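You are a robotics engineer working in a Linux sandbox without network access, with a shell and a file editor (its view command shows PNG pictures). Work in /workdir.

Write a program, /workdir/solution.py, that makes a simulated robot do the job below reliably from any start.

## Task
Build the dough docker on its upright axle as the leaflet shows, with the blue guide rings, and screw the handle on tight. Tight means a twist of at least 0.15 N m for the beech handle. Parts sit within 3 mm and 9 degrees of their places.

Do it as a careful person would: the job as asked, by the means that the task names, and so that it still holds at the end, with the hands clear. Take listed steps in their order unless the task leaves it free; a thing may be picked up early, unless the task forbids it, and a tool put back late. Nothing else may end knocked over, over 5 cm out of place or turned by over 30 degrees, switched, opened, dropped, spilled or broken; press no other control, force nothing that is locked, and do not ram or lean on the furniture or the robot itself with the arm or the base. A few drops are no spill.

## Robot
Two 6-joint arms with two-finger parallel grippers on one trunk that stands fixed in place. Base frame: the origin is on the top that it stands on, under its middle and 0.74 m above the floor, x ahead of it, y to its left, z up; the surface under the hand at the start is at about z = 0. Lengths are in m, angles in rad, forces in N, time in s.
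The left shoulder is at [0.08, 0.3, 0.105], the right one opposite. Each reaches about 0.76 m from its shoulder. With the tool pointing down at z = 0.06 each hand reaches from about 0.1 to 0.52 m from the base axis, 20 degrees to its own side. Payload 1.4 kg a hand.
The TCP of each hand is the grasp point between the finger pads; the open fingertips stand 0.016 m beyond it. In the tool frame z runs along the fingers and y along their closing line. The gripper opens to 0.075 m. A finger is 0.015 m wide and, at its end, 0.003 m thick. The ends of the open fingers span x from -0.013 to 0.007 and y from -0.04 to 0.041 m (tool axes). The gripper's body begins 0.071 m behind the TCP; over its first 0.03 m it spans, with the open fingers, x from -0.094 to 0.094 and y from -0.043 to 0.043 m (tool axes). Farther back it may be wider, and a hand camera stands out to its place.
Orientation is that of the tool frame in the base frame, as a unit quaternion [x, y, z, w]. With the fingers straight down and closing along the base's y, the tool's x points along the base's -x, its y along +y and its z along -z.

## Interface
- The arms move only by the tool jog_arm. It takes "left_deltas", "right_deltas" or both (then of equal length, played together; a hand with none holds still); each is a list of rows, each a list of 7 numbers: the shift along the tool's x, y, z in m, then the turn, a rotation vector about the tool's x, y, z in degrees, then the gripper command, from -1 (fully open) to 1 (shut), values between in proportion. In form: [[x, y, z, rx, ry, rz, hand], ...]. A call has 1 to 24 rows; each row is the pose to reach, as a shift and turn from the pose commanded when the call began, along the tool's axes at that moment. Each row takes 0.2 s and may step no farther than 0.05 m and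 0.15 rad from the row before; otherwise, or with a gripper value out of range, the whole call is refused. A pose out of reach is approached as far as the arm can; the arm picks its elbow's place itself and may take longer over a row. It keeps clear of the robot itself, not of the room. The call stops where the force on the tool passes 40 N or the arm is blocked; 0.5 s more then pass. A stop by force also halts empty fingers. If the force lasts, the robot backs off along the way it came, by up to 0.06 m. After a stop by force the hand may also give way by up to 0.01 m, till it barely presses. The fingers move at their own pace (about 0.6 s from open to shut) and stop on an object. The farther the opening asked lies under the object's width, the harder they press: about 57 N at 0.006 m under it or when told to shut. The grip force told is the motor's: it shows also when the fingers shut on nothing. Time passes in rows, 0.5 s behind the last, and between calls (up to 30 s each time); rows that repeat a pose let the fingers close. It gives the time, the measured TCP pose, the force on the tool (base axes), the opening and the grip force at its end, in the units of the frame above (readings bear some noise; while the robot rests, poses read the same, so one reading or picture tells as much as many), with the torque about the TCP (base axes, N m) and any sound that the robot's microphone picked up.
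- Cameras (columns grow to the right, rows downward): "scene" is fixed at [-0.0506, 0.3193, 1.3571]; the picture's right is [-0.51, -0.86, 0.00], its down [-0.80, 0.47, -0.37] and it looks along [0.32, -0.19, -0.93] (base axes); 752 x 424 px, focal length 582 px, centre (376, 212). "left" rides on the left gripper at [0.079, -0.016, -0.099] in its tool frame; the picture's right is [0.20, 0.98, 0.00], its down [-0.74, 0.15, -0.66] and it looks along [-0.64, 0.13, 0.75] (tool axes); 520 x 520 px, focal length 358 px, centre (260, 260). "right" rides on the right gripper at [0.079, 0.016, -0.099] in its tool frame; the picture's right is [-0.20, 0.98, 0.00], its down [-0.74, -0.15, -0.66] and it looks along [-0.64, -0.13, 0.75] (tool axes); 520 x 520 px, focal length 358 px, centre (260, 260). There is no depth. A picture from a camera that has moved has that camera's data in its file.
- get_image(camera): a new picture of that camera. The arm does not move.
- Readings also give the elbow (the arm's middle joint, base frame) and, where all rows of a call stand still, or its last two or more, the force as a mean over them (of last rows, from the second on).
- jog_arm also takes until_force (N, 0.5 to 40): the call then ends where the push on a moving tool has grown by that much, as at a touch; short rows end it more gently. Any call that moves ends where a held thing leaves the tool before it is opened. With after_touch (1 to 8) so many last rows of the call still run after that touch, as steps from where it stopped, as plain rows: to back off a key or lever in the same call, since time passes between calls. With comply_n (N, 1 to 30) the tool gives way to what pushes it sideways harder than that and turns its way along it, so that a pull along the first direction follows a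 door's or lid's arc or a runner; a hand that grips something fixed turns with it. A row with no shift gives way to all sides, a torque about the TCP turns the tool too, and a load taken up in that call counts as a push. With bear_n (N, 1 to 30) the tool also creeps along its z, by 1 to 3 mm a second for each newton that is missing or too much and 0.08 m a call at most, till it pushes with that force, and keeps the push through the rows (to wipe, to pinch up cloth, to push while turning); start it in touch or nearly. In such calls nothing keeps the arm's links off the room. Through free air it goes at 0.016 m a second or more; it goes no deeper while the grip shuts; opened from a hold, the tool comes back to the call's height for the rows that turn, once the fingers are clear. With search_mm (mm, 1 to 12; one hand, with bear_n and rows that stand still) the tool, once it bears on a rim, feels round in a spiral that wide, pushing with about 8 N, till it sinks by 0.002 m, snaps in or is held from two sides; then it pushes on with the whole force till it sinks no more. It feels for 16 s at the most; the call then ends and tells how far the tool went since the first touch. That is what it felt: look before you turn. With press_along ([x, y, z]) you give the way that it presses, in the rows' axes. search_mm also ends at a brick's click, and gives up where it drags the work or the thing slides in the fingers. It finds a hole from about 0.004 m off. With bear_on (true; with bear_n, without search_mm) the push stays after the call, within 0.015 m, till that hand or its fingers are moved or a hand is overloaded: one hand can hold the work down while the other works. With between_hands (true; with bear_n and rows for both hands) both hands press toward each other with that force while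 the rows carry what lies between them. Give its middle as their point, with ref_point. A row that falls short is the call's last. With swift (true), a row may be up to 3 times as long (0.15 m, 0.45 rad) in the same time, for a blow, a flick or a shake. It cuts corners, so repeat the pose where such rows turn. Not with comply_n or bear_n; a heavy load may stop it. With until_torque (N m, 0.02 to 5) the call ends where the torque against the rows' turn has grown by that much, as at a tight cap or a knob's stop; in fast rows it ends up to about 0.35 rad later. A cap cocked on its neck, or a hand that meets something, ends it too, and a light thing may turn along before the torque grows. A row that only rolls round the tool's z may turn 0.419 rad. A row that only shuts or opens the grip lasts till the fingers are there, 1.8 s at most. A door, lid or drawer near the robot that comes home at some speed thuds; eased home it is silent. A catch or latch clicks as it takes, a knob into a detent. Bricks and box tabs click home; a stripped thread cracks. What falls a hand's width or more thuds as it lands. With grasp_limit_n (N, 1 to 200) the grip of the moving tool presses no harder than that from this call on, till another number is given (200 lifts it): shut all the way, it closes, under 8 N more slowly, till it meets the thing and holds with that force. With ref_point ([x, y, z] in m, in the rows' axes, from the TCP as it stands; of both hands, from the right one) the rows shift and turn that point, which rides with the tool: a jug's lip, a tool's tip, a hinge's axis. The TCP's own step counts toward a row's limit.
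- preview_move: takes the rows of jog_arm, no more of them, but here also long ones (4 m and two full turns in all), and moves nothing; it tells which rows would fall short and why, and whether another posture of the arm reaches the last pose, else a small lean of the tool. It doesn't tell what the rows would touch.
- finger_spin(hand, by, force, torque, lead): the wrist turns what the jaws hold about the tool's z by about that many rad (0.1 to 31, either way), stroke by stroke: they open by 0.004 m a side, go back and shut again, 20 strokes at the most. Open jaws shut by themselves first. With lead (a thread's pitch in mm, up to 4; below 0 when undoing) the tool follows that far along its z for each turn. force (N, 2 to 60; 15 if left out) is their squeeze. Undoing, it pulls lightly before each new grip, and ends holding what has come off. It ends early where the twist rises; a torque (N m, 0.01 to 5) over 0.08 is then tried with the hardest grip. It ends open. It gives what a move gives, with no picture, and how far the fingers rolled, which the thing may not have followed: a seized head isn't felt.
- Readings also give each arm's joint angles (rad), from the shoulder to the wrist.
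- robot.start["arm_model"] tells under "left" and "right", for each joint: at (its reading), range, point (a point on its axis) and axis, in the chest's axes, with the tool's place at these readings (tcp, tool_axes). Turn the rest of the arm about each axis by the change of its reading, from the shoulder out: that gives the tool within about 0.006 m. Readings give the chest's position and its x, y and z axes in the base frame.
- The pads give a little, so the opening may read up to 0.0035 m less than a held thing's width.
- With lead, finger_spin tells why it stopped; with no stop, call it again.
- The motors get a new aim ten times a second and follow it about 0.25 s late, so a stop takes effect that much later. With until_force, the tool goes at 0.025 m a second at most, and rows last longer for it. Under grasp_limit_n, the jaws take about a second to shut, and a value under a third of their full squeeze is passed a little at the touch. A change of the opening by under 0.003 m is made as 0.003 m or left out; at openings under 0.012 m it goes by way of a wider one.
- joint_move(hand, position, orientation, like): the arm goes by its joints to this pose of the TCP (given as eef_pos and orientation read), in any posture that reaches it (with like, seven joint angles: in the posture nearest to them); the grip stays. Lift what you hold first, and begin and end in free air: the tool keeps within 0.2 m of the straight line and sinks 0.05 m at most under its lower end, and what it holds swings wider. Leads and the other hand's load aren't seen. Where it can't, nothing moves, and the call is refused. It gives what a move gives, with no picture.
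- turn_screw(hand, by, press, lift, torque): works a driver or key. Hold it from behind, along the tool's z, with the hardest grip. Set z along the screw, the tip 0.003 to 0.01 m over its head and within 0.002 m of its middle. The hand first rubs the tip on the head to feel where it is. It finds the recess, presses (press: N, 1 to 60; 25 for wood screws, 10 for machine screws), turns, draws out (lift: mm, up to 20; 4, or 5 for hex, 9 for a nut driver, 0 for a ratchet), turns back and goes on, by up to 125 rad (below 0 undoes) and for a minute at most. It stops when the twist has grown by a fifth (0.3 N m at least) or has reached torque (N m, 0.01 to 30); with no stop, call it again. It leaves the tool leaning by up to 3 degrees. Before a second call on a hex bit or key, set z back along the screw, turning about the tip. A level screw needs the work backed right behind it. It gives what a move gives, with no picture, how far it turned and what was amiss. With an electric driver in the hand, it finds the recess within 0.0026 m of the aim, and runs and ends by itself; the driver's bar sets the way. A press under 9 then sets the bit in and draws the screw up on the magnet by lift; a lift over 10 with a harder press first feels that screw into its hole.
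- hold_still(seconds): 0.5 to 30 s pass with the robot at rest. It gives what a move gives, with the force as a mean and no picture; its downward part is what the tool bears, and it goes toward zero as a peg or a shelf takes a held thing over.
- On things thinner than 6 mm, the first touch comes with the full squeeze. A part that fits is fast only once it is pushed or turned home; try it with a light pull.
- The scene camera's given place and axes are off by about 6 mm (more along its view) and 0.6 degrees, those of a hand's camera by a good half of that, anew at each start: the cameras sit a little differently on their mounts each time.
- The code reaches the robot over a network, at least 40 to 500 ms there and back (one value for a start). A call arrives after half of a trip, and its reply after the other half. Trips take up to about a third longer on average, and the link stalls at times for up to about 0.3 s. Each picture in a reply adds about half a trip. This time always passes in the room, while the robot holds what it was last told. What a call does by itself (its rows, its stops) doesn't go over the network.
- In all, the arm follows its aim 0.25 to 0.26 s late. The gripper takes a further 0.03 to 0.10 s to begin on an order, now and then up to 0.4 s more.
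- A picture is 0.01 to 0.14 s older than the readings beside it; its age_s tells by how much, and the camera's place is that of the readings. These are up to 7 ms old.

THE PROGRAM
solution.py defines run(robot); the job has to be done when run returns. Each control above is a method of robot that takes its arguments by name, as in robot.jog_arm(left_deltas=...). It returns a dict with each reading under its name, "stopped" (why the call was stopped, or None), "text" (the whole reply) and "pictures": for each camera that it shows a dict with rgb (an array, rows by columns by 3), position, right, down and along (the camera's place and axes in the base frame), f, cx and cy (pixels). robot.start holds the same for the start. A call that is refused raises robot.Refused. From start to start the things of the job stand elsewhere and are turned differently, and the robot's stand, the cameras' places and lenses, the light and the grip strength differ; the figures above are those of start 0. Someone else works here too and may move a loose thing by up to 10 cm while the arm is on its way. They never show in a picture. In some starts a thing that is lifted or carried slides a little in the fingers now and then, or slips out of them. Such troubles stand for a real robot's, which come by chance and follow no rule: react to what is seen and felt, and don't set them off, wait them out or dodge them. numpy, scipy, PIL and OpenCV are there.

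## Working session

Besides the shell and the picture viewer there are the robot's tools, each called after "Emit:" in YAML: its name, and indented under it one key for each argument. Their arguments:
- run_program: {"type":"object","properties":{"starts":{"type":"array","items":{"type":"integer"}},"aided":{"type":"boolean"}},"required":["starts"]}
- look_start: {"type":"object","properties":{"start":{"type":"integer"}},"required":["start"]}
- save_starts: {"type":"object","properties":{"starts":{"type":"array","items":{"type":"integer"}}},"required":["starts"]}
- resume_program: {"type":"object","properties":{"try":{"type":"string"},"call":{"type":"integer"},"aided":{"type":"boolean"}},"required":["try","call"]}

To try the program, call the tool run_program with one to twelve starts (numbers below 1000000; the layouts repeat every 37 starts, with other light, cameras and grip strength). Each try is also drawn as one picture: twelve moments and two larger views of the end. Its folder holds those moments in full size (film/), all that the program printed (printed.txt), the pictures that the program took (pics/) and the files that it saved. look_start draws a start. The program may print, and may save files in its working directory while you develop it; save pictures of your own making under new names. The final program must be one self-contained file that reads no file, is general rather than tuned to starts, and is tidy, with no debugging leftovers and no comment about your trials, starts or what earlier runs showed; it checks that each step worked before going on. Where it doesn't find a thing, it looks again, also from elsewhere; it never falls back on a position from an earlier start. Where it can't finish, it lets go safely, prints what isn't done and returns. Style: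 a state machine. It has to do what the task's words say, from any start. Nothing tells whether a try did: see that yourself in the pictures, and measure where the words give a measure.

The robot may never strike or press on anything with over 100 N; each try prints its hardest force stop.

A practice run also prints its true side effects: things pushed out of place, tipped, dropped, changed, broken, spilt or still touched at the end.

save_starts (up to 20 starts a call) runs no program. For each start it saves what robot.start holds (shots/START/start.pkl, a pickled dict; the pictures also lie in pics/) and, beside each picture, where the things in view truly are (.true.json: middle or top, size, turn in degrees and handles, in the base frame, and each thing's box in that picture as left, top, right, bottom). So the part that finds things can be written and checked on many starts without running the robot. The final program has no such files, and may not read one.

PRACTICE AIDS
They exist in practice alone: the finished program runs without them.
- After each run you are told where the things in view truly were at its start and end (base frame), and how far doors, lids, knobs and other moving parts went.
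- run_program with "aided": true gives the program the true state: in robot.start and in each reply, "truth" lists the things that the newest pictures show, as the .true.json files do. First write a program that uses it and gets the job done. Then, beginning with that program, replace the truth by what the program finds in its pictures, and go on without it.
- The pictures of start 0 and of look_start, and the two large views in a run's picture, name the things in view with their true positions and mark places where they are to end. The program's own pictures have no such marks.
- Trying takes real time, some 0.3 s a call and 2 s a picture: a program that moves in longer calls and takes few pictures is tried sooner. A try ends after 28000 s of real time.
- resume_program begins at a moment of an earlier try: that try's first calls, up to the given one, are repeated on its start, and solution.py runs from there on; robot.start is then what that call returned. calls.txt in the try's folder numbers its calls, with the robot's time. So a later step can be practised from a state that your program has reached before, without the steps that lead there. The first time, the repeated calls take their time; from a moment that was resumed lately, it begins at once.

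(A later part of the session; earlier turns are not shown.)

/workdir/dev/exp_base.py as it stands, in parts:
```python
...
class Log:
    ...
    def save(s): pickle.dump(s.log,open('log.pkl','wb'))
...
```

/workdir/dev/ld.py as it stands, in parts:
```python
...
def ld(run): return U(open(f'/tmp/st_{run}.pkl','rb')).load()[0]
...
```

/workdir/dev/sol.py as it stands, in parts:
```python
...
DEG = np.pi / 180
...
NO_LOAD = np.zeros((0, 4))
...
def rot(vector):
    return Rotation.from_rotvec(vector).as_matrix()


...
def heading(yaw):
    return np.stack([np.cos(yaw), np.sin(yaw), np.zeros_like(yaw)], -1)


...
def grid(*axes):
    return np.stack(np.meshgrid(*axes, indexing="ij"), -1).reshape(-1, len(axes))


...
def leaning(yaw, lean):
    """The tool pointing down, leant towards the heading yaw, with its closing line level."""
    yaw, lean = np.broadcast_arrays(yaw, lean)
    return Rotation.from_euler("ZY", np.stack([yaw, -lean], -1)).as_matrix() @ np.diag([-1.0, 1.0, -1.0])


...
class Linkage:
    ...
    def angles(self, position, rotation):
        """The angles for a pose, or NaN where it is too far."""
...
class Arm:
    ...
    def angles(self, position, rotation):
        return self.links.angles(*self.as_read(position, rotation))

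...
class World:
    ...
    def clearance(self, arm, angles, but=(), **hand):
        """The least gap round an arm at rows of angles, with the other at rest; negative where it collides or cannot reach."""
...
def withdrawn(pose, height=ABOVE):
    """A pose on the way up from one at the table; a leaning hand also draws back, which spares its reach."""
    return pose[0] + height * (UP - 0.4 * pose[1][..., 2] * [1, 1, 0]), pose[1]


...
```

Emit:
run_program:
  starts: [241,239,240,242,247,248,249,252,253,256,224,227]

```text
start 241: the program ran to its end; ended at 840 s after 529 calls; force stops 0; side effects: none; picture: runs/023_start241/film.png
truly, at the start (base frame, m): blue guide ring middle [0.579, 0.111, 0.006], turned 32.0 degrees; white studded wheel middle [0.5, -0.164, 0.007], turned -161.0 degrees; black spacer middle [0.156, -0.008, 0.006], turned -117.0 degrees; white studded wheel middle [0.374, -0.082, 0.007], turned 79.0 degrees; black spacer middle [0.331, -0.175, 0.006], turned 80.0 degrees; white studded wheel middle [0.387, 0.033, 0.007], turned -170.0 degrees; black spacer middle [0.282, 0.095, 0.006], turned 167.0 degrees; white studded wheel middle [0.255, 0.255, 0.007], turned 2.0 degrees; blue guide ring middle [0.156, 0.102, 0.006], turned 15.0 degrees; brass collar middle [0.385, 0.239, 0.005], turned -61.0 degrees; beech handle middle [0.288, 0.01, 0.015], turned -39.0 degrees; yellow turmeric pot middle [0.425, -0.29, 0.021], turned 0.0 degrees; brown cumin pot middle [0.345, -0.285, 0.021], turned 0.0 degrees; beige coriander pot middle [0.37, -0.36, 0.021], turned 0.0 degrees; green fennel pot middle [0.455, -0.36, 0.021], turned 0.0 degrees; white salt pot middle [0.505, -0.285, 0.021], turned 0.0 degrees
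truly, at the end (base frame, m): blue guide ring middle [0.355, 0.131, 0.182], turned -92.0 degrees; white studded wheel middle [0.355, 0.13, 0.144], turned -153.0 degrees; white studded wheel middle [0.355, 0.131, 0.095], turned 86.0 degrees; white studded wheel middle [0.355, 0.131, 0.169], turned 138.0 degrees; white studded wheel middle [0.355, 0.13, 0.12], turned -56.0 degrees; blue guide ring middle [0.355, 0.13, 0.082], turned 5.0 degrees; beech handle middle [0.355, 0.13, 0.236], turned 146.0 degrees; green fennel pot middle [0.455, -0.36, 0.021], turned 0.0 degrees; red guide ring middle [0.435, 0.42, 0.006], turned 90.0 degrees; yellow turmeric pot middle [0.425, -0.29, 0.021], turned 0.0 degrees
The handle took 4.1 turns and a twist of 0.61 N m.
The docker is built and its handle is tight.

start 239: the program ran to its end; ended at 915 s after 568 calls; force stops 0; side effects: none; picture: runs/023_start239/film.png
truly, at the start (base frame, m): blue guide ring middle [0.461, 0.071, 0.006], turned 159.0 degrees; white studded wheel middle [0.142, -0.085, 0.007], turned -37.0 degrees; black spacer middle [0.481, -0.016, 0.006], turned 147.0 degrees; white studded wheel middle [0.551, 0.029, 0.007], turned 130.0 degrees; black spacer middle [0.301, -0.025, 0.006], turned 13.0 degrees; white studded wheel middle [0.208, 0.041, 0.007], turned 62.0 degrees; black spacer middle [0.352, 0.048, 0.006], turned -97.0 degrees; white studded wheel middle [0.371, 0.286, 0.007], turned -99.0 degrees; blue guide ring middle [0.403, -0.206, 0.006], turned -80.0 degrees; brass collar middle [0.271, 0.254, 0.005], turned 37.0 degrees; beech handle middle [0.467, 0.231, 0.015], turned -143.0 degrees; yellow turmeric pot middle [0.425, -0.29, 0.021], turned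 0.0 degrees; brown cumin pot middle [0.345, -0.285, 0.021], turned 0.0 degrees; beige coriander pot middle [0.37, -0.36, 0.021], turned 0.0 degrees; green fennel pot middle [0.455, -0.36, 0.021], turned 0.0 degrees; white salt pot middle [0.505, -0.285, 0.021], turned 0.0 degrees
truly, at the end (base frame, m): blue guide ring middle [0.355, 0.13, 0.182], turned -164.0 degrees; white studded wheel middle [0.354, 0.13, 0.095], turned 7.0 degrees; white studded wheel middle [0.354, 0.13, 0.144], turned 126.0 degrees; white studded wheel middle [0.355, 0.131, 0.12], turned 89.0 degrees; blue guide ring middle [0.354, 0.13, 0.082], turned -60.0 degrees; beech handle middle [0.355, 0.13, 0.236], turned 175.0 degrees; red chilli pot middle [0.285, -0.36, 0.021], turned 0.0 degrees; black mustard pot middle [0.265, -0.28, 0.021], turned 0.0 degrees; round wooden spice caddy middle [0.375, -0.53, 0.017], turned -90.0 degrees; beige coriander pot middle [0.37, -0.36, 0.021], turned 0.0 degrees; brown cumin pot middle [0.345, -0.285, 0.021], turned 0.0 degrees; red guide ring middle [0.435, 0.42, 0.006], turned 90.0 degrees; green fennel pot middle [0.455, -0.36, 0.021], turned 0.0 degrees
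The handle took 4.2 turns and a twist of 0.67 N m.
The docker is built and its handle is tight.

start 240: the program ran to its end; ended at 919 s after 528 calls; force stops 0; side effects: none; picture: runs/023_start240/film.png
truly, at the start (base frame, m): blue guide ring middle [0.539, -0.068, 0.006], turned 145.0 degrees; white studded wheel middle [0.403, 0.153, 0.007], turned -12.0 degrees; black spacer middle [0.237, -0.117, 0.006], turned 147.0 degrees; white studded wheel middle [0.341, -0.068, 0.007], turned -16.0 degrees; black spacer middle [0.147, -0.131, 0.006], turned 75.0 degrees; white studded wheel middle [0.191, 0.075, 0.007], turned -99.0 degrees; black spacer middle [0.324, 0.148, 0.006], turned 156.0 degrees; white studded wheel middle [0.261, 0.305, 0.007], turned 124.0 degrees; blue guide ring middle [0.296, -0.205, 0.006], turned -66.0 degrees; brass collar middle [0.279, 0.078, 0.005], turned -134.0 degrees; beech handle middle [0.45, 0.054, 0.015], turned 96.0 degrees; red guide ring middle [0.435, 0.32, 0.006], turned 90.0 degrees; yellow turmeric pot middle [0.425, -0.39, 0.021], turned 0.0 degrees; brown cumin pot middle [0.345, -0.385, 0.021], turned 0.0 degrees; white salt pot middle [0.505, -0.385, 0.021], turned 0.0 degrees; red guide ring middle [0.48, -0.18, 0.006], turned 90.0 degrees
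truly, at the end (base frame, m): blue guide ring middle [0.355, 0.031, 0.182], turned 165.0 degrees; white studded wheel middle [0.355, 0.031, 0.095], turned -34.0 degrees; white studded wheel middle [0.355, 0.031, 0.12], turned -68.0 degrees; white studded wheel middle [0.355, 0.031, 0.144], turned 46.0 degrees; blue guide ring middle [0.355, 0.03, 0.082], turned -46.0 degrees; beech handle middle [0.355, 0.03, 0.236], turned 134.0 degrees; red chilli pot middle [0.285, -0.46, 0.021], turned 0.0 degrees; black mustard pot middle [0.265, -0.38, 0.021], turned 0.0 degrees; brown cumin pot middle [0.345, -0.385, 0.021], turned 0.0 degrees; beige coriander pot middle [0.37, -0.46, 0.021], turned 0.0 degrees; yellow turmeric pot middle [0.425, -0.39, 0.021], turned 0.0 degrees; round wooden spice caddy middle [0.375, -0.63, 0.017], turned -90.0 degrees; green fennel pot middle [0.455, -0.46, 0.021], turned 0.0 degrees
The handle took 4.0 turns and a twist of 0.70 N m.
The docker is built and its handle is tight.

start 242: the program ran to its end; ended at 857 s after 539 calls; force stops 0; side effects: none; picture: runs/023_start242/film.png
truly, at the start (base frame, m): blue guide ring middle [0.444, 0.075, 0.006], turned -4.0 degrees; white studded wheel middle [0.339, 0.279, 0.007], turned 7.0 degrees; black spacer middle [0.2, 0.061, 0.006], turned -168.0 degrees; white studded wheel middle [0.517, -0.064, 0.007], turned -63.0 degrees; black spacer middle [0.127, 0.012, 0.006], turned -30.0 degrees; white studded wheel middle [0.192, 0.18, 0.007], turned -161.0 degrees; black spacer middle [0.268, 0.078, 0.006], turned 66.0 degrees; white studded wheel middle [0.332, 0.144, 0.007], turned 178.0 degrees; blue guide ring middle [0.28, -0.167, 0.006], turned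 115.0 degrees; brass collar middle [0.589, -0.067, 0.005], turned 97.0 degrees; beech handle middle [0.303, -0.067, 0.015], turned -47.0 degrees; red guide ring middle [0.435, 0.32, 0.006], turned 90.0 degrees; yellow turmeric pot middle [0.425, -0.39, 0.021], turned 0.0 degrees; brown cumin pot middle [0.345, -0.385, 0.021], turned 0.0 degrees; white salt pot middle [0.505, -0.385, 0.021], turned 0.0 degrees; red guide ring middle [0.48, -0.18, 0.006], turned 90.0 degrees
truly, at the end (base frame, m): blue guide ring middle [0.355, 0.031, 0.182], turned 51.0 degrees; white studded wheel middle [0.354, 0.03, 0.095], turned -41.0 degrees; white studded wheel middle [0.355, 0.031, 0.12], turned -92.0 degrees; white studded wheel middle [0.354, 0.03, 0.144], turned 173.0 degrees; blue guide ring middle [0.355, 0.031, 0.082], turned 130.0 degrees; beech handle middle [0.355, 0.03, 0.236], turned 133.0 degrees; red chilli pot middle [0.285, -0.46, 0.021], turned 0.0 degrees; black mustard pot middle [0.265, -0.38, 0.021], turned 0.0 degrees; brown cumin pot middle [0.345, -0.385, 0.021], turned 0.0 degrees; beige coriander pot middle [0.37, -0.46, 0.021], turned 0.0 degrees; round wooden spice caddy middle [0.375, -0.63, 0.017], turned -90.0 degrees; yellow turmeric pot middle [0.425, -0.39, 0.021], turned 0.0 degrees; green fennel pot middle [0.455, -0.46, 0.021], turned 0.0 degrees; red guide ring middle [0.435, 0.32, 0.006], turned 90.0 degrees
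The handle took 4.0 turns and a twist of 0.67 N m.
The docker is built and its handle is tight.

start 247: the program ran to its end; ended at 819 s after 535 calls; force stops 0; side effects: none; picture: runs/023_start247/film.png
truly, at the start (base frame, m): blue guide ring middle [0.162, 0.06, 0.006], turned -33.0 degrees; white studded wheel middle [0.244, 0.015, 0.007], turned -91.0 degrees; black spacer middle [0.159, -0.076, 0.006], turned 78.0 degrees; white studded wheel middle [0.376, -0.143, 0.007], turned 146.0 degrees; black spacer middle [0.25, -0.293, 0.006], turned 53.0 degrees; white studded wheel middle [0.473, 0.088, 0.007], turned 124.0 degrees; black spacer middle [0.282, 0.167, 0.006], turned -38.0 degrees; white studded wheel middle [0.348, 0.229, 0.007], turned 103.0 degrees; blue guide ring middle [0.284, -0.134, 0.006], turned 85.0 degrees; beech handle middle [0.369, -0.287, 0.015], turned -31.0 degrees; red guide ring middle [0.435, 0.32, 0.006], turned 90.0 degrees; yellow turmeric pot middle [0.425, -0.39, 0.021], turned 0.0 degrees; brown cumin pot middle [0.345, -0.385, 0.021], turned 0.0 degrees; white salt pot middle [0.505, -0.385, 0.021], turned 0.0 degrees; red guide ring middle [0.48, -0.18, 0.006], turned 90.0 degrees; black mustard pot middle [0.265, -0.38, 0.021], turned 0.0 degrees
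truly, at the end (base frame, m): blue guide ring middle [0.355, 0.03, 0.182], turned -33.0 degrees; white studded wheel middle [0.355, 0.03, 0.169], turned -55.0 degrees; white studded wheel middle [0.355, 0.03, 0.095], turned 153.0 degrees; white studded wheel middle [0.356, 0.03, 0.12], turned 105.0 degrees; white studded wheel middle [0.355, 0.029, 0.144], turned 67.0 degrees; blue guide ring middle [0.355, 0.029, 0.082], turned 105.0 degrees; brass collar middle [0.355, 0.03, 0.192], turned 3.0 degrees; beech handle middle [0.355, 0.03, 0.236], turned -136.0 degrees; brown cumin pot middle [0.345, -0.385, 0.021], turned 0.0 degrees; beige coriander pot middle [0.37, -0.46, 0.021], turned 0.0 degrees; round wooden spice caddy middle [0.375, -0.63, 0.017], turned -90.0 degrees; yellow turmeric pot middle [0.425, -0.39, 0.021], turned 0.0 degrees; red guide ring middle [0.435, 0.32, 0.006], turned 90.0 degrees; green fennel pot middle [0.455, -0.46, 0.021], turned 0.0 degrees
The handle took 4.1 turns and a twist of 0.65 N m.
The docker is built and its handle is tight.

start 248: the program ran to its end; ended at 851 s after 570 calls; force stops 0; side effects: none; picture: runs/023_start248/film.png
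truly, at the start (base frame, m): blue guide ring middle [0.462, 0.17, 0.006], turned 176.0 degrees; white studded wheel middle [0.138, 0.045, 0.007], turned -12.0 degrees; black spacer middle [0.125, -0.051, 0.006], turned 0.0 degrees; white studded wheel middle [0.42, -0.097, 0.007], turned 71.0 degrees; black spacer middle [0.382, -0.232, 0.006], turned -162.0 degrees; white studded wheel middle [0.158, 0.134, 0.007], turned -36.0 degrees; black spacer middle [0.503, 0.0, 0.006], turned 62.0 degrees; white studded wheel middle [0.272, 0.138, 0.007], turned 155.0 degrees; blue guide ring middle [0.287, -0.059, 0.006], turned -171.0 degrees; brass collar middle [0.255, 0.067, 0.005], turned 144.0 degrees; beech handle middle [0.562, -0.037, 0.015], turned 60.0 degrees; red guide ring middle [0.435, 0.32, 0.006], turned 90.0 degrees; yellow turmeric pot middle [0.425, -0.39, 0.021], turned 0.0 degrees; brown cumin pot middle [0.345, -0.385, 0.021], turned 0.0 degrees; white salt pot middle [0.505, -0.385, 0.021], turned 0.0 degrees; red guide ring middle [0.48, -0.18, 0.006], turned 90.0 degrees
truly, at the end (base frame, m): blue guide ring middle [0.355, 0.029, 0.082], turned 148.0 degrees; white studded wheel middle [0.355, 0.03, 0.144], turned -4.0 degrees; white studded wheel middle [0.355, 0.029, 0.12], turned 61.0 degrees; white studded wheel middle [0.355, 0.03, 0.169], turned -70.0 degrees; white studded wheel middle [0.355, 0.029, 0.095], turned 150.0 degrees; blue guide ring middle [0.355, 0.029, 0.182], turned 126.0 degrees; brass collar middle [0.355, 0.029, 0.192], turned 149.0 degrees; beech handle middle [0.355, 0.03, 0.236], turned -165.0 degrees; red chilli pot middle [0.285, -0.46, 0.021], turned 0.0 degrees; black mustard pot middle [0.265, -0.38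, 0.021], turned 0.0 degrees; brown cumin pot middle [0.345, -0.385, 0.021], turned 0.0 degrees; beige coriander pot middle [0.37, -0.46, 0.021], turned 0.0 degrees; round wooden spice caddy middle [0.375, -0.63, 0.017], turned -90.0 degrees; yellow turmeric pot middle [0.425, -0.39, 0.021], turned 0.0 degrees; green fennel pot middle [0.455, -0.46, 0.021], turned 0.0 degrees
The handle took 4.1 turns and a twist of 0.55 N m.
The docker is built and its handle is tight.

start 249: the program ran to its end; ended at 888 s after 526 calls; force stops 0; side effects: none; picture: runs/023_start249/film.png
truly, at the start (base frame, m): blue guide ring middle [0.503, 0.002, 0.006], turned 137.0 degrees; white studded wheel middle [0.398, -0.145, 0.007], turned -83.0 degrees; black spacer middle [0.143, 0.062, 0.006], turned 88.0 degrees; white studded wheel middle [0.346, -0.054, 0.007], turned -110.0 degrees; black spacer middle [0.334, -0.243, 0.006], turned -117.0 degrees; white studded wheel middle [0.231, 0.152, 0.007], turned -154.0 degrees; black spacer middle [0.147, 0.106, 0.006], turned 120.0 degrees; blue guide ring middle [0.22, -0.098, 0.006], turned 136.0 degrees; brass collar middle [0.45, 0.159, 0.005], turned -64.0 degrees; beech handle middle [0.332, 0.156, 0.015], turned -127.0 degrees; red guide ring middle [0.435, 0.32, 0.006], turned 90.0 degrees; yellow turmeric pot middle [0.425, -0.39, 0.021], turned 0.0 degrees; brown cumin pot middle [0.345, -0.385, 0.021], turned 0.0 degrees; white salt pot middle [0.505, -0.385, 0.021], turned 0.0 degrees; red guide ring middle [0.48, -0.18, 0.006], turned 90.0 degrees; black mustard pot middle [0.265, -0.38, 0.021], turned 0.0 degrees
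truly, at the end (base frame, m): blue guide ring middle [0.355, 0.03, 0.182], turned 144.0 degrees; white studded wheel middle [0.355, 0.03, 0.095], turned -77.0 degrees; white studded wheel middle [0.354, 0.03, 0.144], turned 165.0 degrees; white studded wheel middle [0.354, 0.03, 0.12], turned 16.0 degrees; blue guide ring middle [0.355, 0.03, 0.082], turned 156.0 degrees; beech handle middle [0.355, 0.03, 0.236], turned 136.0 degrees; red chilli pot middle [0.285, -0.46, 0.021], turned 0.0 degrees; black mustard pot middle [0.265, -0.38, 0.021], turned 0.0 degrees; brown cumin pot middle [0.345, -0.385, 0.021], turned 0.0 degrees; beige coriander pot middle [0.37, -0.46, 0.021], turned 0.0 degrees; round wooden spice caddy middle [0.375, -0.63, 0.017], turned -90.0 degrees; yellow turmeric pot middle [0.425, -0.39, 0.021], turned 0.0 degrees; green fennel pot middle [0.455, -0.46, 0.021], turned 0.0 degrees
The handle took 4.0 turns and a twist of 0.70 N m.
The docker is built and its handle is tight.

start 252: the program ran to its end; ended at 799 s after 519 calls; force stops 0; side effects: none; picture: runs/023_start252/film.png
truly, at the start (base frame, m): blue guide ring middle [0.453, 0.039, 0.006], turned -49.0 degrees; white studded wheel middle [0.266, -0.043, 0.007], turned 58.0 degrees; black spacer middle [0.169, -0.025, 0.006], turned -19.0 degrees; white studded wheel middle [0.291, -0.133, 0.007], turned 155.0 degrees; black spacer middle [0.261, -0.235, 0.006], turned -70.0 degrees; white studded wheel middle [0.236, 0.249, 0.007], turned 117.0 degrees; black spacer middle [0.4, 0.214, 0.006], turned 40.0 degrees; white studded wheel middle [0.311, 0.141, 0.007], turned -137.0 degrees; blue guide ring middle [0.203, 0.046, 0.006], turned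 1.0 degrees; brass collar middle [0.475, 0.203, 0.005], turned -17.0 degrees; beech handle middle [0.434, -0.07, 0.015], turned -14.0 degrees; red guide ring middle [0.435, 0.32, 0.006], turned 90.0 degrees; yellow turmeric pot middle [0.425, -0.39, 0.021], turned 0.0 degrees; brown cumin pot middle [0.345, -0.385, 0.021], turned 0.0 degrees; white salt pot middle [0.505, -0.385, 0.021], turned 0.0 degrees; red guide ring middle [0.48, -0.18, 0.006], turned 90.0 degrees
truly, at the end (base frame, m): blue guide ring middle [0.355, 0.03, 0.082], turned -63.0 degrees; white studded wheel middle [0.355, 0.03, 0.144], turned 77.0 degrees; white studded wheel middle [0.354, 0.03, 0.12], turned 173.0 degrees; white studded wheel middle [0.354, 0.03, 0.169], turned 136.0 degrees; white studded wheel middle [0.355, 0.03, 0.095], turned -148.0 degrees; blue guide ring middle [0.354, 0.03, 0.182], turned 8.0 degrees; brass collar middle [0.354, 0.03, 0.192], turned -45.0 degrees; beech handle middle [0.355, 0.03, 0.236], turned -133.0 degrees; red chilli pot middle [0.285, -0.46, 0.021], turned 0.0 degrees; black mustard pot middle [0.265, -0.38, 0.021], turned 0.0 degrees; brown cumin pot middle [0.345, -0.385, 0.021], turned 0.0 degrees; beige coriander pot middle [0.37, -0.46, 0.021], turned 0.0 degrees; yellow turmeric pot middle [0.425, -0.39, 0.021], turned 0.0 degrees; round wooden spice caddy middle [0.375, -0.63, 0.017], turned -90.0 degrees; green fennel pot middle [0.455, -0.46, 0.021], turned 0.0 degrees
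The handle took 4.0 turns and a twist of 0.65 N m.
The docker is built and its handle is tight.

start 253: the program ran to its end; ended at 874 s after 568 calls; force stops 0; side effects: none; picture: runs/023_start253/film.png
truly, at the start (base frame, m): blue guide ring middle [0.39, 0.179, 0.006], turned -135.0 degrees; white studded wheel middle [0.403, 0.01, 0.007], turned -15.0 degrees; black spacer middle [0.477, -0.154, 0.006], turned 133.0 degrees; white studded wheel middle [0.381, -0.117, 0.007], turned -135.0 degrees; black spacer middle [0.187, 0.035, 0.006], turned -67.0 degrees; white studded wheel middle [0.298, 0.11, 0.007], turned 120.0 degrees; black spacer middle [0.455, -0.099, 0.006], turned 166.0 degrees; white studded wheel middle [0.189, -0.055, 0.007], turned 9.0 degrees; brass collar middle [0.074, -0.028, 0.005], turned -67.0 degrees; beech handle middle [0.526, -0.072, 0.015], turned -118.0 degrees; red guide ring middle [0.385, 0.27, 0.006], turned 90.0 degrees; red guide ring middle [0.43, -0.23, 0.006], turned 90.0 degrees; yellow turmeric pot middle [0.375, -0.44, 0.021], turned 0.0 degrees; white salt pot middle [0.455, -0.435, 0.021], turned 0.0 degrees; dough docker leaflet middle [0.566, 0.197, 0.133], turned -88.0 degrees; brown cumin pot middle [0.295, -0.435, 0.021], turned 0.0 degrees
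truly, at the end (base frame, m): blue guide ring middle [0.304, -0.02, 0.182], turned -174.0 degrees; white studded wheel middle [0.304, -0.02, 0.169], turned -5.0 degrees; black spacer middle [0.304, -0.02, 0.157], turned 130.0 degrees; white studded wheel middle [0.305, -0.02, 0.144], turned -101.0 degrees; white studded wheel middle [0.305, -0.02, 0.12], turned 98.0 degrees; white studded wheel middle [0.304, -0.02, 0.095], turned 24.0 degrees; blue guide ring middle [0.305, -0.02, 0.082], turned -36.0 degrees; brass collar middle [0.304, -0.02, 0.192], turned -178.0 degrees; beech handle middle [0.305, -0.02, 0.236], turned -134.0 degrees; black mustard pot middle [0.215, -0.43, 0.021], turned 0.0 degrees; red chilli pot middle [0.235, -0.51, 0.021], turned 0.0 degrees; brown cumin pot middle [0.295, -0.435, 0.021], turned 0.0 degrees; beige coriander pot middle [0.32, -0.51, 0.021], turned 0.0 degrees; yellow turmeric pot middle [0.375, -0.44, 0.021], turned 0.0 degrees; green fennel pot middle [0.405, -0.51, 0.021], turned 0.0 degrees; round wooden spice caddy middle [0.325, -0.68, 0.017], turned -90.0 degrees
pick: the right arm has no free way
The handle took 4.0 turns and a twist of 0.59 N m.
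The docker is built and its handle is tight.

start 256: the program ran to its end; ended at 830 s after 533 calls; force stops 0; side effects: none; picture: runs/023_start256/film.png
truly, at the start (base frame, m): blue guide ring middle [0.459, 0.16, 0.006], turned 111.0 degrees; white studded wheel middle [0.561, -0.048, 0.007], turned 94.0 degrees; black spacer middle [0.451, 0.077, 0.006], turned -16.0 degrees; white studded wheel middle [0.475, -0.002, 0.007], turned -36.0 degrees; black spacer middle [0.399, -0.286, 0.006], turned 122.0 degrees; white studded wheel middle [0.306, -0.132, 0.007], turned -64.0 degrees; black spacer middle [0.387, 0.117, 0.006], turned -49.0 degrees; white studded wheel middle [0.277, 0.209, 0.007], turned -26.0 degrees; blue guide ring middle [0.167, 0.146, 0.006], turned -55.0 degrees; brass collar middle [0.335, 0.135, 0.005], turned 26.0 degrees; beech handle middle [0.22, 0.02, 0.015], turned -45.0 degrees; red guide ring middle [0.435, 0.32, 0.006], turned 90.0 degrees; yellow turmeric pot middle [0.425, -0.39, 0.021], turned 0.0 degrees; brown cumin pot middle [0.345, -0.385, 0.021], turned 0.0 degrees; white salt pot middle [0.505, -0.385, 0.021], turned 0.0 degrees; red guide ring middle [0.48, -0.18, 0.006], turned 90.0 degrees
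truly, at the end (base frame, m): blue guide ring middle [0.355, 0.03, 0.082], turned 83.0 degrees; white studded wheel middle [0.355, 0.03, 0.12], turned 78.0 degrees; white studded wheel middle [0.355, 0.03, 0.144], turned -29.0 degrees; black spacer middle [0.355, 0.03, 0.157], turned 166.0 degrees; white studded wheel middle [0.355, 0.03, 0.095], turned -51.0 degrees; black spacer middle [0.355, 0.03, 0.132], turned 30.0 degrees; blue guide ring middle [0.355, 0.03, 0.182], turned -114.0 degrees; beech handle middle [0.355, 0.03, 0.236], turned -136.0 degrees; red chilli pot middle [0.285, -0.46, 0.021], turned 0.0 degrees; black mustard pot middle [0.265, -0.38, 0.021], turned 0.0 degrees; brown cumin pot middle [0.345, -0.385, 0.021], turned 0.0 degrees; beige coriander pot middle [0.37, -0.46, 0.021], turned 0.0 degrees; round wooden spice caddy middle [0.375, -0.63, 0.017], turned -90.0 degrees; yellow turmeric pot middle [0.425, -0.39, 0.021], turned 0.0 degrees; green fennel pot middle [0.455, -0.46, 0.021], turned 0.0 degrees; red guide ring middle [0.435, 0.32, 0.006], turned 90.0 degrees
The handle took 4.0 turns and a twist of 0.63 N m.
The docker is built and its handle is tight.

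start 224: the program ran to its end; ended at 985 s after 607 calls; force stops 0; side effects: none; picture: runs/023_start224/film.png
truly, at the start (base frame, m): blue guide ring middle [0.319, 0.497, 0.006], turned 4.0 degrees; white studded wheel middle [0.346, 0.406, 0.007], turned 114.0 degrees; black spacer middle [0.125, 0.467, 0.006], turned -134.0 degrees; white studded wheel middle [0.148, 0.376, 0.007], turned -167.0 degrees; black spacer middle [0.231, 0.294, 0.006], turned 173.0 degrees; white studded wheel middle [0.334, 0.295, 0.007], turned 37.0 degrees; black spacer middle [0.169, 0.244, 0.006], turned 106.0 degrees; white studded wheel middle [0.215, 0.481, 0.007], turned 6.0 degrees; blue guide ring middle [0.111, 0.127, 0.006], turned 124.0 degrees; brass collar middle [0.246, 0.2, 0.005], turned -6.0 degrees; beech handle middle [0.484, 0.277, 0.015], turned 8.0 degrees; spice caddy leaflet middle [0.534, -0.3, 0.133], turned -90.0 degrees; round wooden spice caddy middle [0.275, -0.28, 0.017], turned -90.0 degrees; red guide ring middle [0.335, 0.67, 0.006], turned 90.0 degrees; green fennel pot middle [0.355, -0.11, 0.021], turned 0.0 degrees; beige coriander pot middle [0.27, -0.11, 0.021], turned 0.0 degrees
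truly, at the end (base frame, m): blue guide ring middle [0.255, 0.379, 0.082], turned -2.0 degrees; white studded wheel middle [0.255, 0.38, 0.12], turned -137.0 degrees; white studded wheel middle [0.255, 0.38, 0.095], turned 55.0 degrees; white studded wheel middle [0.255, 0.38, 0.144], turned 66.0 degrees; blue guide ring middle [0.255, 0.379, 0.182], turned -104.0 degrees; beech handle middle [0.255, 0.38, 0.236], turned 169.0 degrees; round wooden spice caddy middle [0.275, -0.28, 0.017], turned -90.0 degrees
The handle took 4.0 turns and a twist of 0.79 N m.
The docker is built and its handle is tight.

start 227: the program ran to its end; ended at 766 s after 461 calls; force stops 0; side effects: none; picture: runs/023_start227/film.png
truly, at the start (base frame, m): blue guide ring middle [0.147, 0.027, 0.006], turned 100.0 degrees; white studded wheel middle [0.43, -0.328, 0.007], turned -9.0 degrees; black spacer middle [0.301, 0.098, 0.006], turned -8.0 degrees; white studded wheel middle [0.524, -0.168, 0.007], turned -59.0 degrees; black spacer middle [0.251, 0.063, 0.006], turned 161.0 degrees; white studded wheel middle [0.235, -0.251, 0.007], turned 178.0 degrees; black spacer middle [0.356, 0.04, 0.006], turned -86.0 degrees; white studded wheel middle [0.278, -0.028, 0.007], turned -44.0 degrees; blue guide ring middle [0.587, -0.056, 0.006], turned -135.0 degrees; brass collar middle [0.544, -0.002, 0.005], turned 177.0 degrees; beech handle middle [0.63, -0.012, 0.015], turned 131.0 degrees; dough docker leaflet middle [0.426, 0.256, 0.133], turned -45.0 degrees; red guide ring middle [0.223, 0.18, 0.006], turned 135.0 degrees; docker axle middle [0.371, -0.081, 0.108], turned -45.0 degrees; black mustard pot middle [0.598, -0.435, 0.021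], turned 45.0 degrees; red guide ring middle [0.608, -0.141, 0.006], turned 135.0 degrees
truly, at the end (base frame, m): blue guide ring middle [0.372, -0.081, 0.082], turned 62.0 degrees; white studded wheel middle [0.371, -0.082, 0.12], turned 32.0 degrees; white studded wheel middle [0.371, -0.081, 0.095], turned -37.0 degrees; white studded wheel middle [0.371, -0.081, 0.144], turned -75.0 degrees; blue guide ring middle [0.371, -0.081, 0.182], turned -119.0 degrees; brass collar middle [0.371, -0.081, 0.192], turned 140.0 degrees; beech handle middle [0.661, 0.076, 0.014], turned -109.0 degrees; dough docker leaflet middle [0.426, 0.256, 0.133], turned -45.0 degrees
pick: the jaws missed the handle
There is no handle to be had.
Not done: handle, screwing
```

```bash
cd /workdir/dev; cat brief.py; grep -n "handle" /workdir/runs/023_start227/out.txt | cut -c1-220 | head -40; ls /workdir/runs/023_start227
```

```text
# brief.py RUN [from [to]] : the try's notes, a line for each choice
import re,sys,snap
d=snap.folder(sys.argv[1]);lo=int(sys.argv[2]) if len(sys.argv)>2 else 0;hi=int(sys.argv[3]) if len(sys.argv)>3 else 9999;W=int(sys.argv[4]) if len(sys.argv)>4 else 330
for b in open(d+'/out.txt').read().split('== CHOOSE')[1:]:
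    m=re.search(r'\[(\d+)\]',b)
    if not m or not lo<=int(m.group(1))<=hi: continue
    ls=[re.sub(r'^\[\d+\] *','',l) for l in b.splitlines()[1:] if not re.search(r'== PICK|== MOUNT|== CHECK|^\[\d+\] *$'+('' if W>400 else '|sink'),l)]
    t=re.sub(r'\s+',' ',' | '.join(ls));t=re.sub(r'(\.\d{3})\d',r'\1',t).replace('.000','').replace('[ ','[').replace(' ]',']')
    print(m.group(),t[:W])
30:[80] handle [  0.6321  -0.016  126.7   ] 0.8685
31:[80] builders ['left', 'right'] [('blue ring', 36, [0.149, 0.028]), ('blue ring', 47, [0.591, -0.06]), ('red ring', 40, [0.227, 0.181]), ('red ring', 38, [0.611, -0.146]), ('wheel', 24, [0.235, -0.253]), ('wheel', 53,
199:[349] == CHOOSE ['handle']
200:[349] plan right handle [ 0.6321 -0.016 ] [220.  40.  14.] -0.9000 None [ 0.19   -0.      2.0944]
201:[349] == PICK ['handle']
202:[353] handle [  0.633  -0.017 130.8  ] 0.9308
203:[355]  handle [1.  1.  0.7 0.8 0.6]
205:[358]  handle [1.  1.  0.7 0.4 0.6]
208:[364] LOST handle [ 0.633 -0.017]
209:[364] TROUBLE the jaws missed the handle
210:[364] == RECOVER ['handle']
211:[367] == CHOOSE ['handle']
212:[367] == SEARCH ['handle']
213:[370] handle [  0.6843   0.0659 201.9   ] 0.6292
214:[370] == CHOOSE ['handle']
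215:[370] == SEARCH ['handle']
216:[372] handle [  0.6647   0.0707 168.2769] 0.9240
217:[372] == CHOOSE ['handle']
218:[372] == SEARCH ['handle']
220:[376] handle [  0.6667   0.0723 165.    ] 0.9539
221:[376] == CHOOSE ['handle']
222:[376] == SEARCH ['handle']
223:[379] handle [  0.6667   0.0723 165.    ] 0.9539
224:[379] == CHOOSE ['handle']
225:[379] == SEARCH ['handle']
226:[384] handle [  0.6667   0.0723 165.    ] 0.9539
227:[384] == CHOOSE ['handle']
228:[384] == SEARCH ['handle']
229:[388] handle [  0.6667   0.0723 165.    ] 0.9539
230:[388] == CHOOSE ['handle']
231:[388] == SEARCH ['handle']
232:[392] handle [  0.667   0.072 166.2  ] 0.8822
233:[392] == CHOOSE ['handle']
234:[392] == SEARCH ['handle']
235:[395] handle [  0.667   0.072 166.2  ] 0.8822
236:[395] == CHOOSE ['handle']
237:[395] == SEARCH ['handle']
238:[398] handle [  0.6673   0.0719 166.95  ] 0.9115
239:[398] == CHOOSE ['handle']
240:[398] == SEARCH ['handle']
calls.txt
film
film.png
keep.pkl
log.pkl
out.txt
pics
printed.txt
solution.py
```

View /workdir/runs/023_start227/film.png

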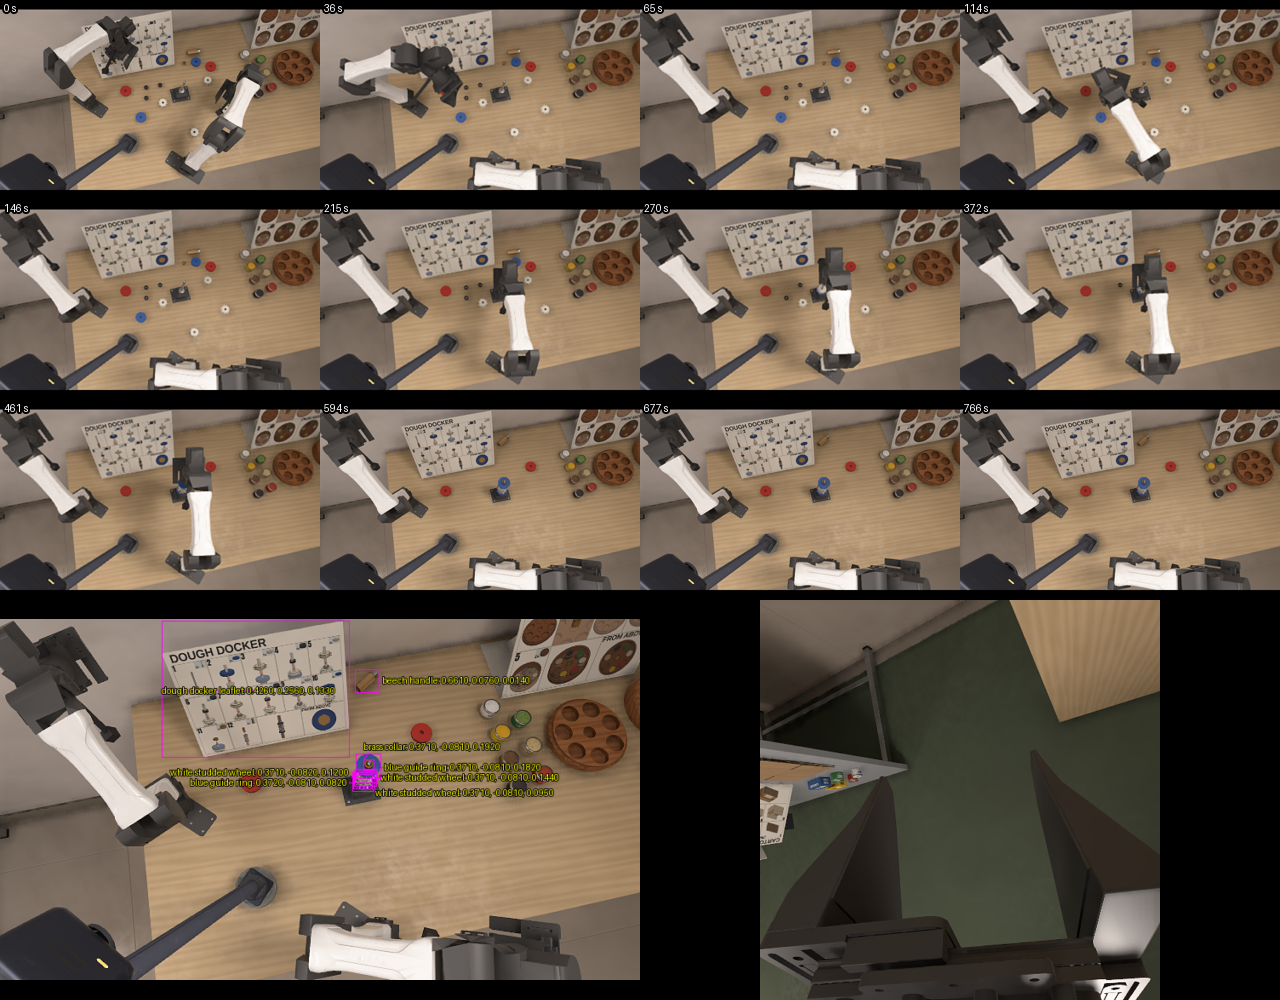

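```bash
cd /workdir/dev; sed -n 199,212p /workdir/runs/023_start227/out.txt | cut -c1-200; sed -n 353,368p /workdir/runs/023_start227/calls.txt | cut -c1-200; ls /workdir/runs/023_start227/pics | grep png | awk -F_ '$1>=349 && $1<=376' | tr '\n' ' '; rm -f a.png; python - <<'EOF'
from PIL import Image
import glob,os
fs=[f for f in sorted(glob.glob('/workdir/runs/023_start227/pics/*.png')) if 350<=int(os.path.basename(f)[:3])<=372]
print(fs)
W=Image.new('RGB',(3*420,2*420))
for i,f in enumerate(fs[:6]): W.paste(Image.open(f).convert('RGB').resize((420,420)),(i%3*420,i//3*420))
W.save('a.png')
EOF
```

```text
[349] == CHOOSE ['handle']
[349] plan right handle [ 0.6321 -0.016 ] [220.  40.  14.] -0.9000 None [ 0.19   -0.      2.0944]
[349] == PICK ['handle']
[353] handle [  0.633  -0.017 130.8  ] 0.9308
[355]  handle [1.  1.  0.7 0.8 0.6]
[357]    sink [-0.2  0.8  1.3]
[358]  handle [1.  1.  0.7 0.4 0.6]
[361]    sink [-0.4 -0.9 -1.4]
[362]  shut 0.0000
[364] LOST handle [ 0.633 -0.017]
[364] TROUBLE the jaws missed the handle
[364] == RECOVER ['handle']
[367] == CHOOSE ['handle']
[367] == SEARCH ['handle']
353 499.2 s jog_arm
354 499.4 s get_image
355 500.5 s jog_arm
356 501.6 s jog_arm
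357 501.7 s get_image
358 502.7 s jog_arm
359 503.6 s jog_arm
360 504.4 s jog_arm
361 506.1 s jog_arm
362 507.7 s jog_arm
363 508.7 s jog_arm
364 510.0 s jog_arm
365 515.5 s jog_arm
366 517.1 s jog_arm
367 518.3 s jog_arm
368 523.7 s jog_arm
358_right.png 362_right.png 365_right.png 376_right.png ['/workdir/runs/023_start227/pics/358_right.png', '/workdir/runs/023_start227/pics/362_right.png', '/workdir/runs/023_start227/pics/365_right.png']
```

View /workdir/dev/a.png

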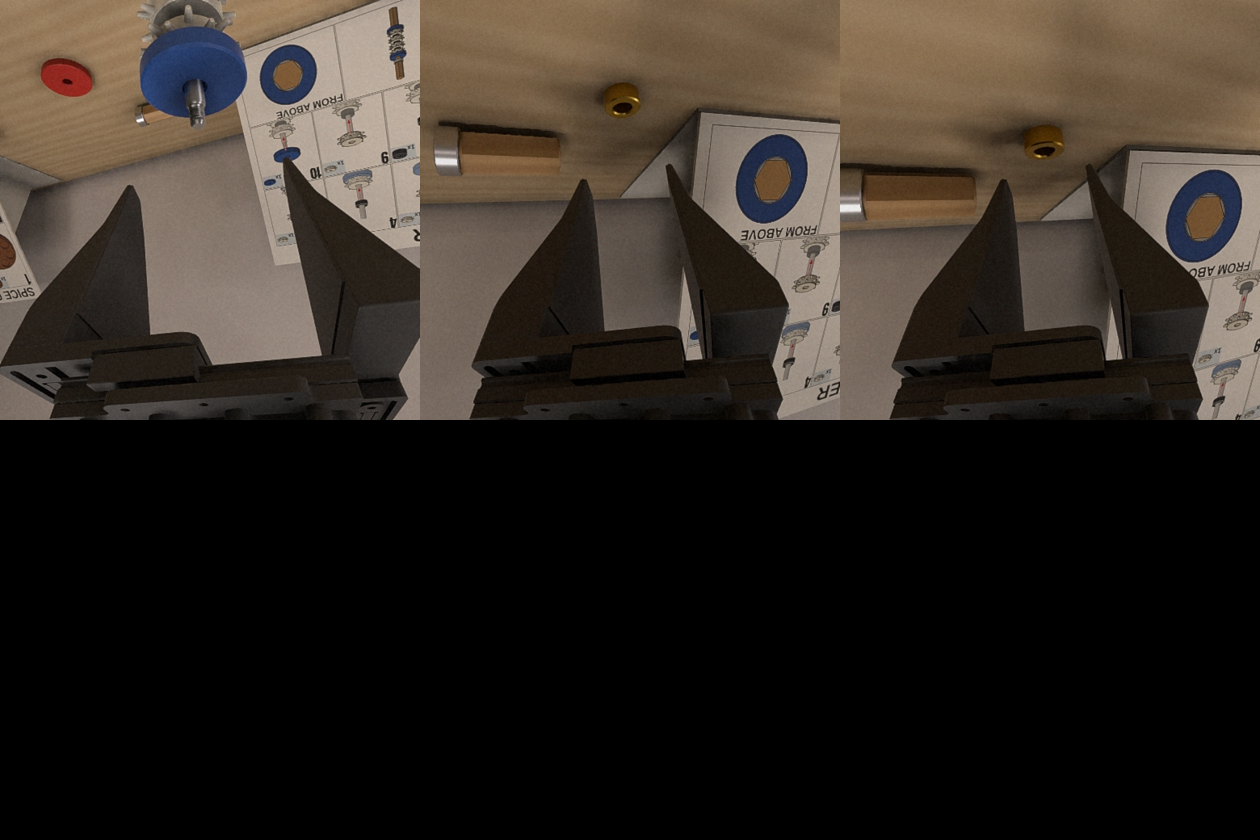

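```bash
cd /workdir/dev; ls /workdir/runs/023_start227/pics | grep png | awk -F_ '$1>=376 && $1<=430' | tr '\n' ' '; sed -n 385,412p /workdir/runs/023_start227/calls.txt | tr '\n' ';'; rm -f a.png; python - <<'EOF'
from PIL import Image
import glob,os
fs=[f for f in sorted(glob.glob('/workdir/runs/023_start227/pics/*.png')) if 385<=int(os.path.basename(f)[:3])]
print(fs[:8])
W=Image.new('RGB',(3*450,2*450))
for i,f in enumerate(fs[:6]): W.paste(Image.open(f).convert('RGB').resize((450,450)),(i%3*450,i//3*450))
W.save('a.png')
EOF
```

```text
376_right.png 386_right.png 389_right.png 391_right.png 393_right.png 396_right.png 409_right.png 411_scene.png 415_right.png 418_right.png 424_left.png 428_left.png 385 567.4 s jog_arm;386 570.2 s jog_arm;387 570.3 s get_image;388 573.1 s jog_arm;389 578.9 s jog_arm;390 581.3 s jog_arm;391 581.4 s get_image;392 584.3 s jog_arm;393 586.7 s jog_arm;394 586.8 s get_image;395 589.6 s jog_arm;396 594.1 s jog_arm;397 594.2 s get_image;398 596.8 s jog_arm;399 598.1 s jog_arm;400 603.2 s jog_arm;401 603.4 s get_image;402 606.2 s jog_arm;403 610.0 s jog_arm;404 610.1 s get_image;405 613.0 s jog_arm;406 618.7 s jog_arm;407 620.6 s jog_arm;408 620.7 s get_image;409 623.6 s jog_arm;410 629.4 s jog_arm;411 630.6 s jog_arm;412 630.7 s get_image;['/workdir/runs/023_start227/pics/386_right.png', '/workdir/runs/023_start227/pics/389_right.png', '/workdir/runs/023_start227/pics/391_right.png', '/workdir/runs/023_start227/pics/393_right.png', '/workdir/runs/023_start227/pics/396_right.png', '/workdir/runs/023_start227/pics/409_right.png', '/workdir/runs/023_start227/pics/411_scene.png', '/workdir/runs/023_start227/pics/415_right.png']
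```

View /workdir/dev/a.png

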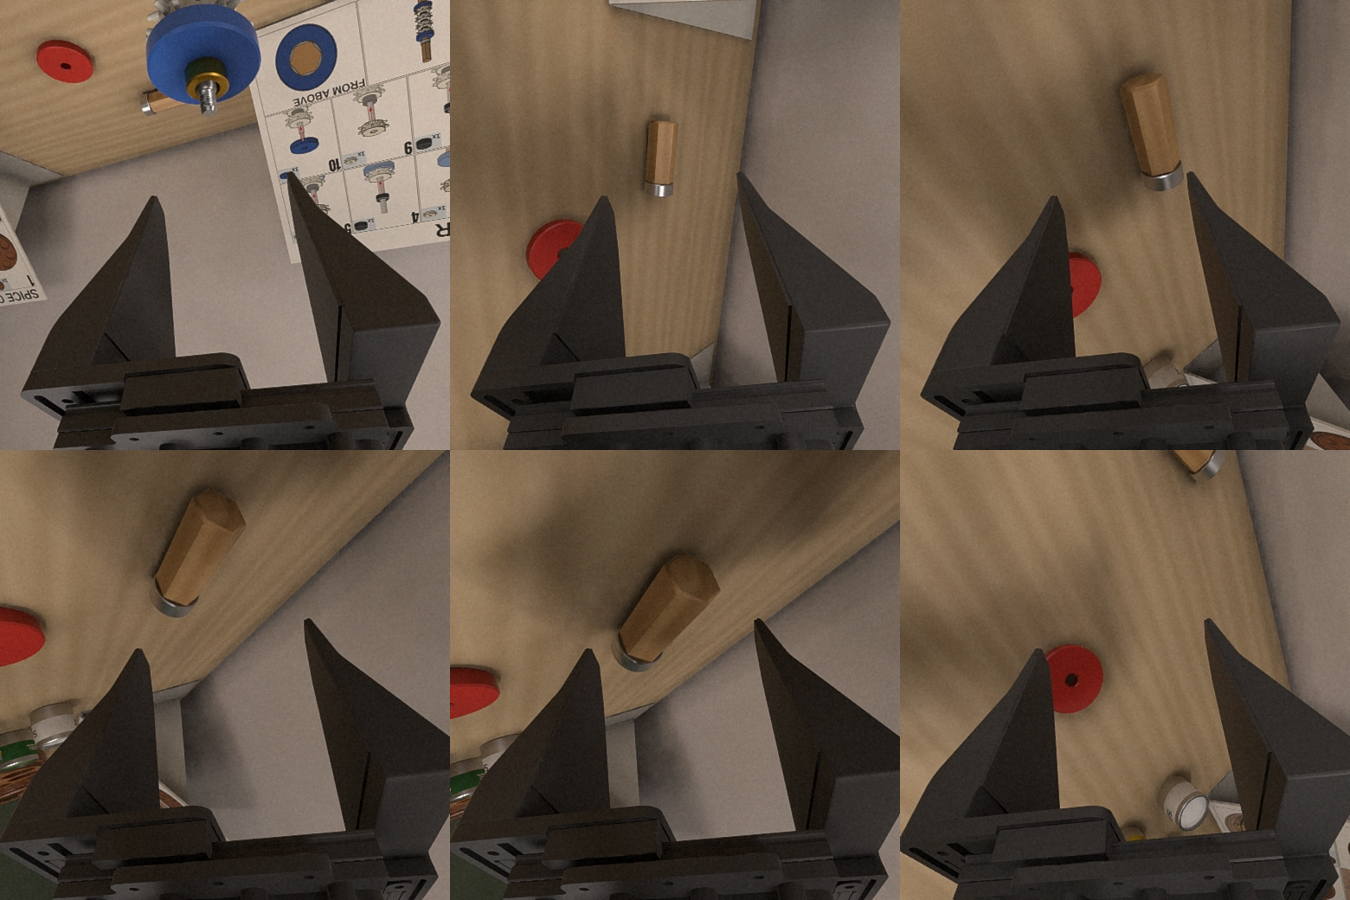

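```bash
cd /workdir/dev; cat t63.py ld.py; OMP_NUM_THREADS=2 timeout 550 python t63.py 023_start227 354 | tail -3; grep -h "plan .* handle" /workdir/runs/0[12]*/out.txt | grep -o "\] \[[^]]*\] [-0-9.]* \(None\)\?" | sed 's/\] [-0-9.]* /] /' | tr -s ' ' | sort | uniq -c | sort -rn | awk '{printf "%s | ",$0}' | tr -s ' '
```

```text
import snap,sys,pickle,io,sol
from sol import *
job,state,r,L=snap.current(sys.argv[1],int(sys.argv[2]))
for v in job.world.views: v.rgb=None
snap.P(open(f'/tmp/st_{sys.argv[1]}.pkl','wb')).dump((job,state));print(state,r.i)
import sys,sol,pickle
from sol import *
np.set_printoptions(precision=3,suppress=True,linewidth=200)
class U(pickle.Unpickler):
    def persistent_load(s,p): return None
def ld(run): return U(open(f'/tmp/st_{run}.pkl','rb')).load()[0]
import snap
def views(run,calls):
    job=ld(run);w=job.world;L=snap.loadlog(snap.folder(run))
    for i,(n,k,o) in enumerate(L):
        for a in w.arms:
            if n=='jog_arm' and a.side+'_deltas' in k: a.take(o)
        if i in calls and n=='get_image':
            (c,p),=o['pictures'].items();yield i,w,w.view(p,w.scene if c=='scene' else w.arms[c=='right'])
pick: the jaws missed the handle
RECOVER 363
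 20 ] [ 0. -10. 0.] | 6 ] [ 0. -5. 0.] | 4 ] [ 0. 10. 0.] | 3 ] [220. 45. 14.] None | 3 ] [180. 35. 0.] None | 3 ] [ 0. 15. 0.] | 3 ] [ 0. -10. 7.] | 2 ] [180. -10. 0.] None | 2 ] [0. 5. 0.] | 2 ] [ 0. 15. 14.] | 2 ] [ 0. 15. -24.] | 1 ] [220. 45. 7.] None | 1 ] [220. 40. 14.] None | 1 ] [20. 5. 0.] None | 1 ] [180. 40. -14.] None | 1 ] [180. 30. 14.] None | 1 ] [180. 30. -12.] None | 1 ] [180. 0. -14.] None | 1 ] [0. 5. 7.] | 1 ] [ 0. 5. -7.] | 1 ] [ 0. 5. -36.] | 1 ] [ 0. 40. 0.] None | 1 ] [ 0. 30. 0.] None | 1 ] [ 0. 30. -14.] None | 1 ] [ 0. 25. -14.] None | 1 ] [ 0. 20. 0.] | 1 ] [ 0. 10. 12.] | 1 ] [ 0. 0. -12.] | 1 ] [ 0. -30. -14.] | 1 ] [ 0. -20. -12.] | 1 ] [ 0. -15. 0.] | 1 ] [ 0. -10. 14.] | 1 ] [ 0. -10. -24.] | 1 ] [ 0. -10. -14.] | 
```

```bash
cd /workdir/dev; OMP_NUM_THREADS=2 timeout 550 python t63.py 023_start227 349 | tail -1; cat > t70.py <<'EOF'
from ld import *
job=ld('023_start227');w,pl=job.world,job.planner
t=[t for t in w.things if t.kind=='handle' and t.present][0];print(t.xy,t.yaw/DEG,job.todo,w.leaflet)
t.xy=np.array([0.633,-0.017]);t.yaw=130.8*DEG
def pose_of(G,off,opening):
    turn,lean,tilt=G.T
    R=rot(tilt[:,None]*heading(t.yaw+turn))@leaning(t.yaw+turn,lean)
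    p=t.centre+off*t.axis+0*R[...,0]
    low=p[:,2]+abs(R[:,2,:])@[-0.0067,-opening/2-0.003,-0.016]
    return p+((0.003-low)/R[:,2,2])[:,None]*R[...,2],R
for arm in w.arms:
  for sk in (0,10,20,30,40):
    for tilt in (0,7,14,22,30):
      best=[]
      for off in (0.008,0.022,-0.02):
        G=grid([sk,-sk,180+sk,180-sk],np.arange(-50,56,5),[tilt,-tilt])*DEG
        op=0.030/np.cos(sk*DEG)+0.015*np.tan(sk*DEG)+0.012
        P=pose_of(G,off,op)
        g=np.min([w.clearance(arm,arm.angles(*p),but=(t,'table'),opening=op,load=NO_LOAD) for p in (P,withdrawn(P))],0);i=g.argmax()
        if g[i]>-0.002: best.append((off,(G[i]/DEG).round().tolist(),round(g[i]*1e3)))
      if best: print(arm.side,sk,tilt,round(op*1e3),best)
EOF
python t70.py
```

```text
RECOVER 363Traceback (most recent call last):
  File "/workdir/dev/t70.py", line 3, in <module>
    t=[t for t in w.things if t.kind=='handle' and t.present][0];print(t.xy,t.yaw/DEG,job.todo,w.leaflet)
      ~~~~~~~~~~~~~~~~~~~~~~~~~~~~~~~~~~~~~~~~~~~~~~~~~~~~~~~^^^
IndexError: list index out of range
```

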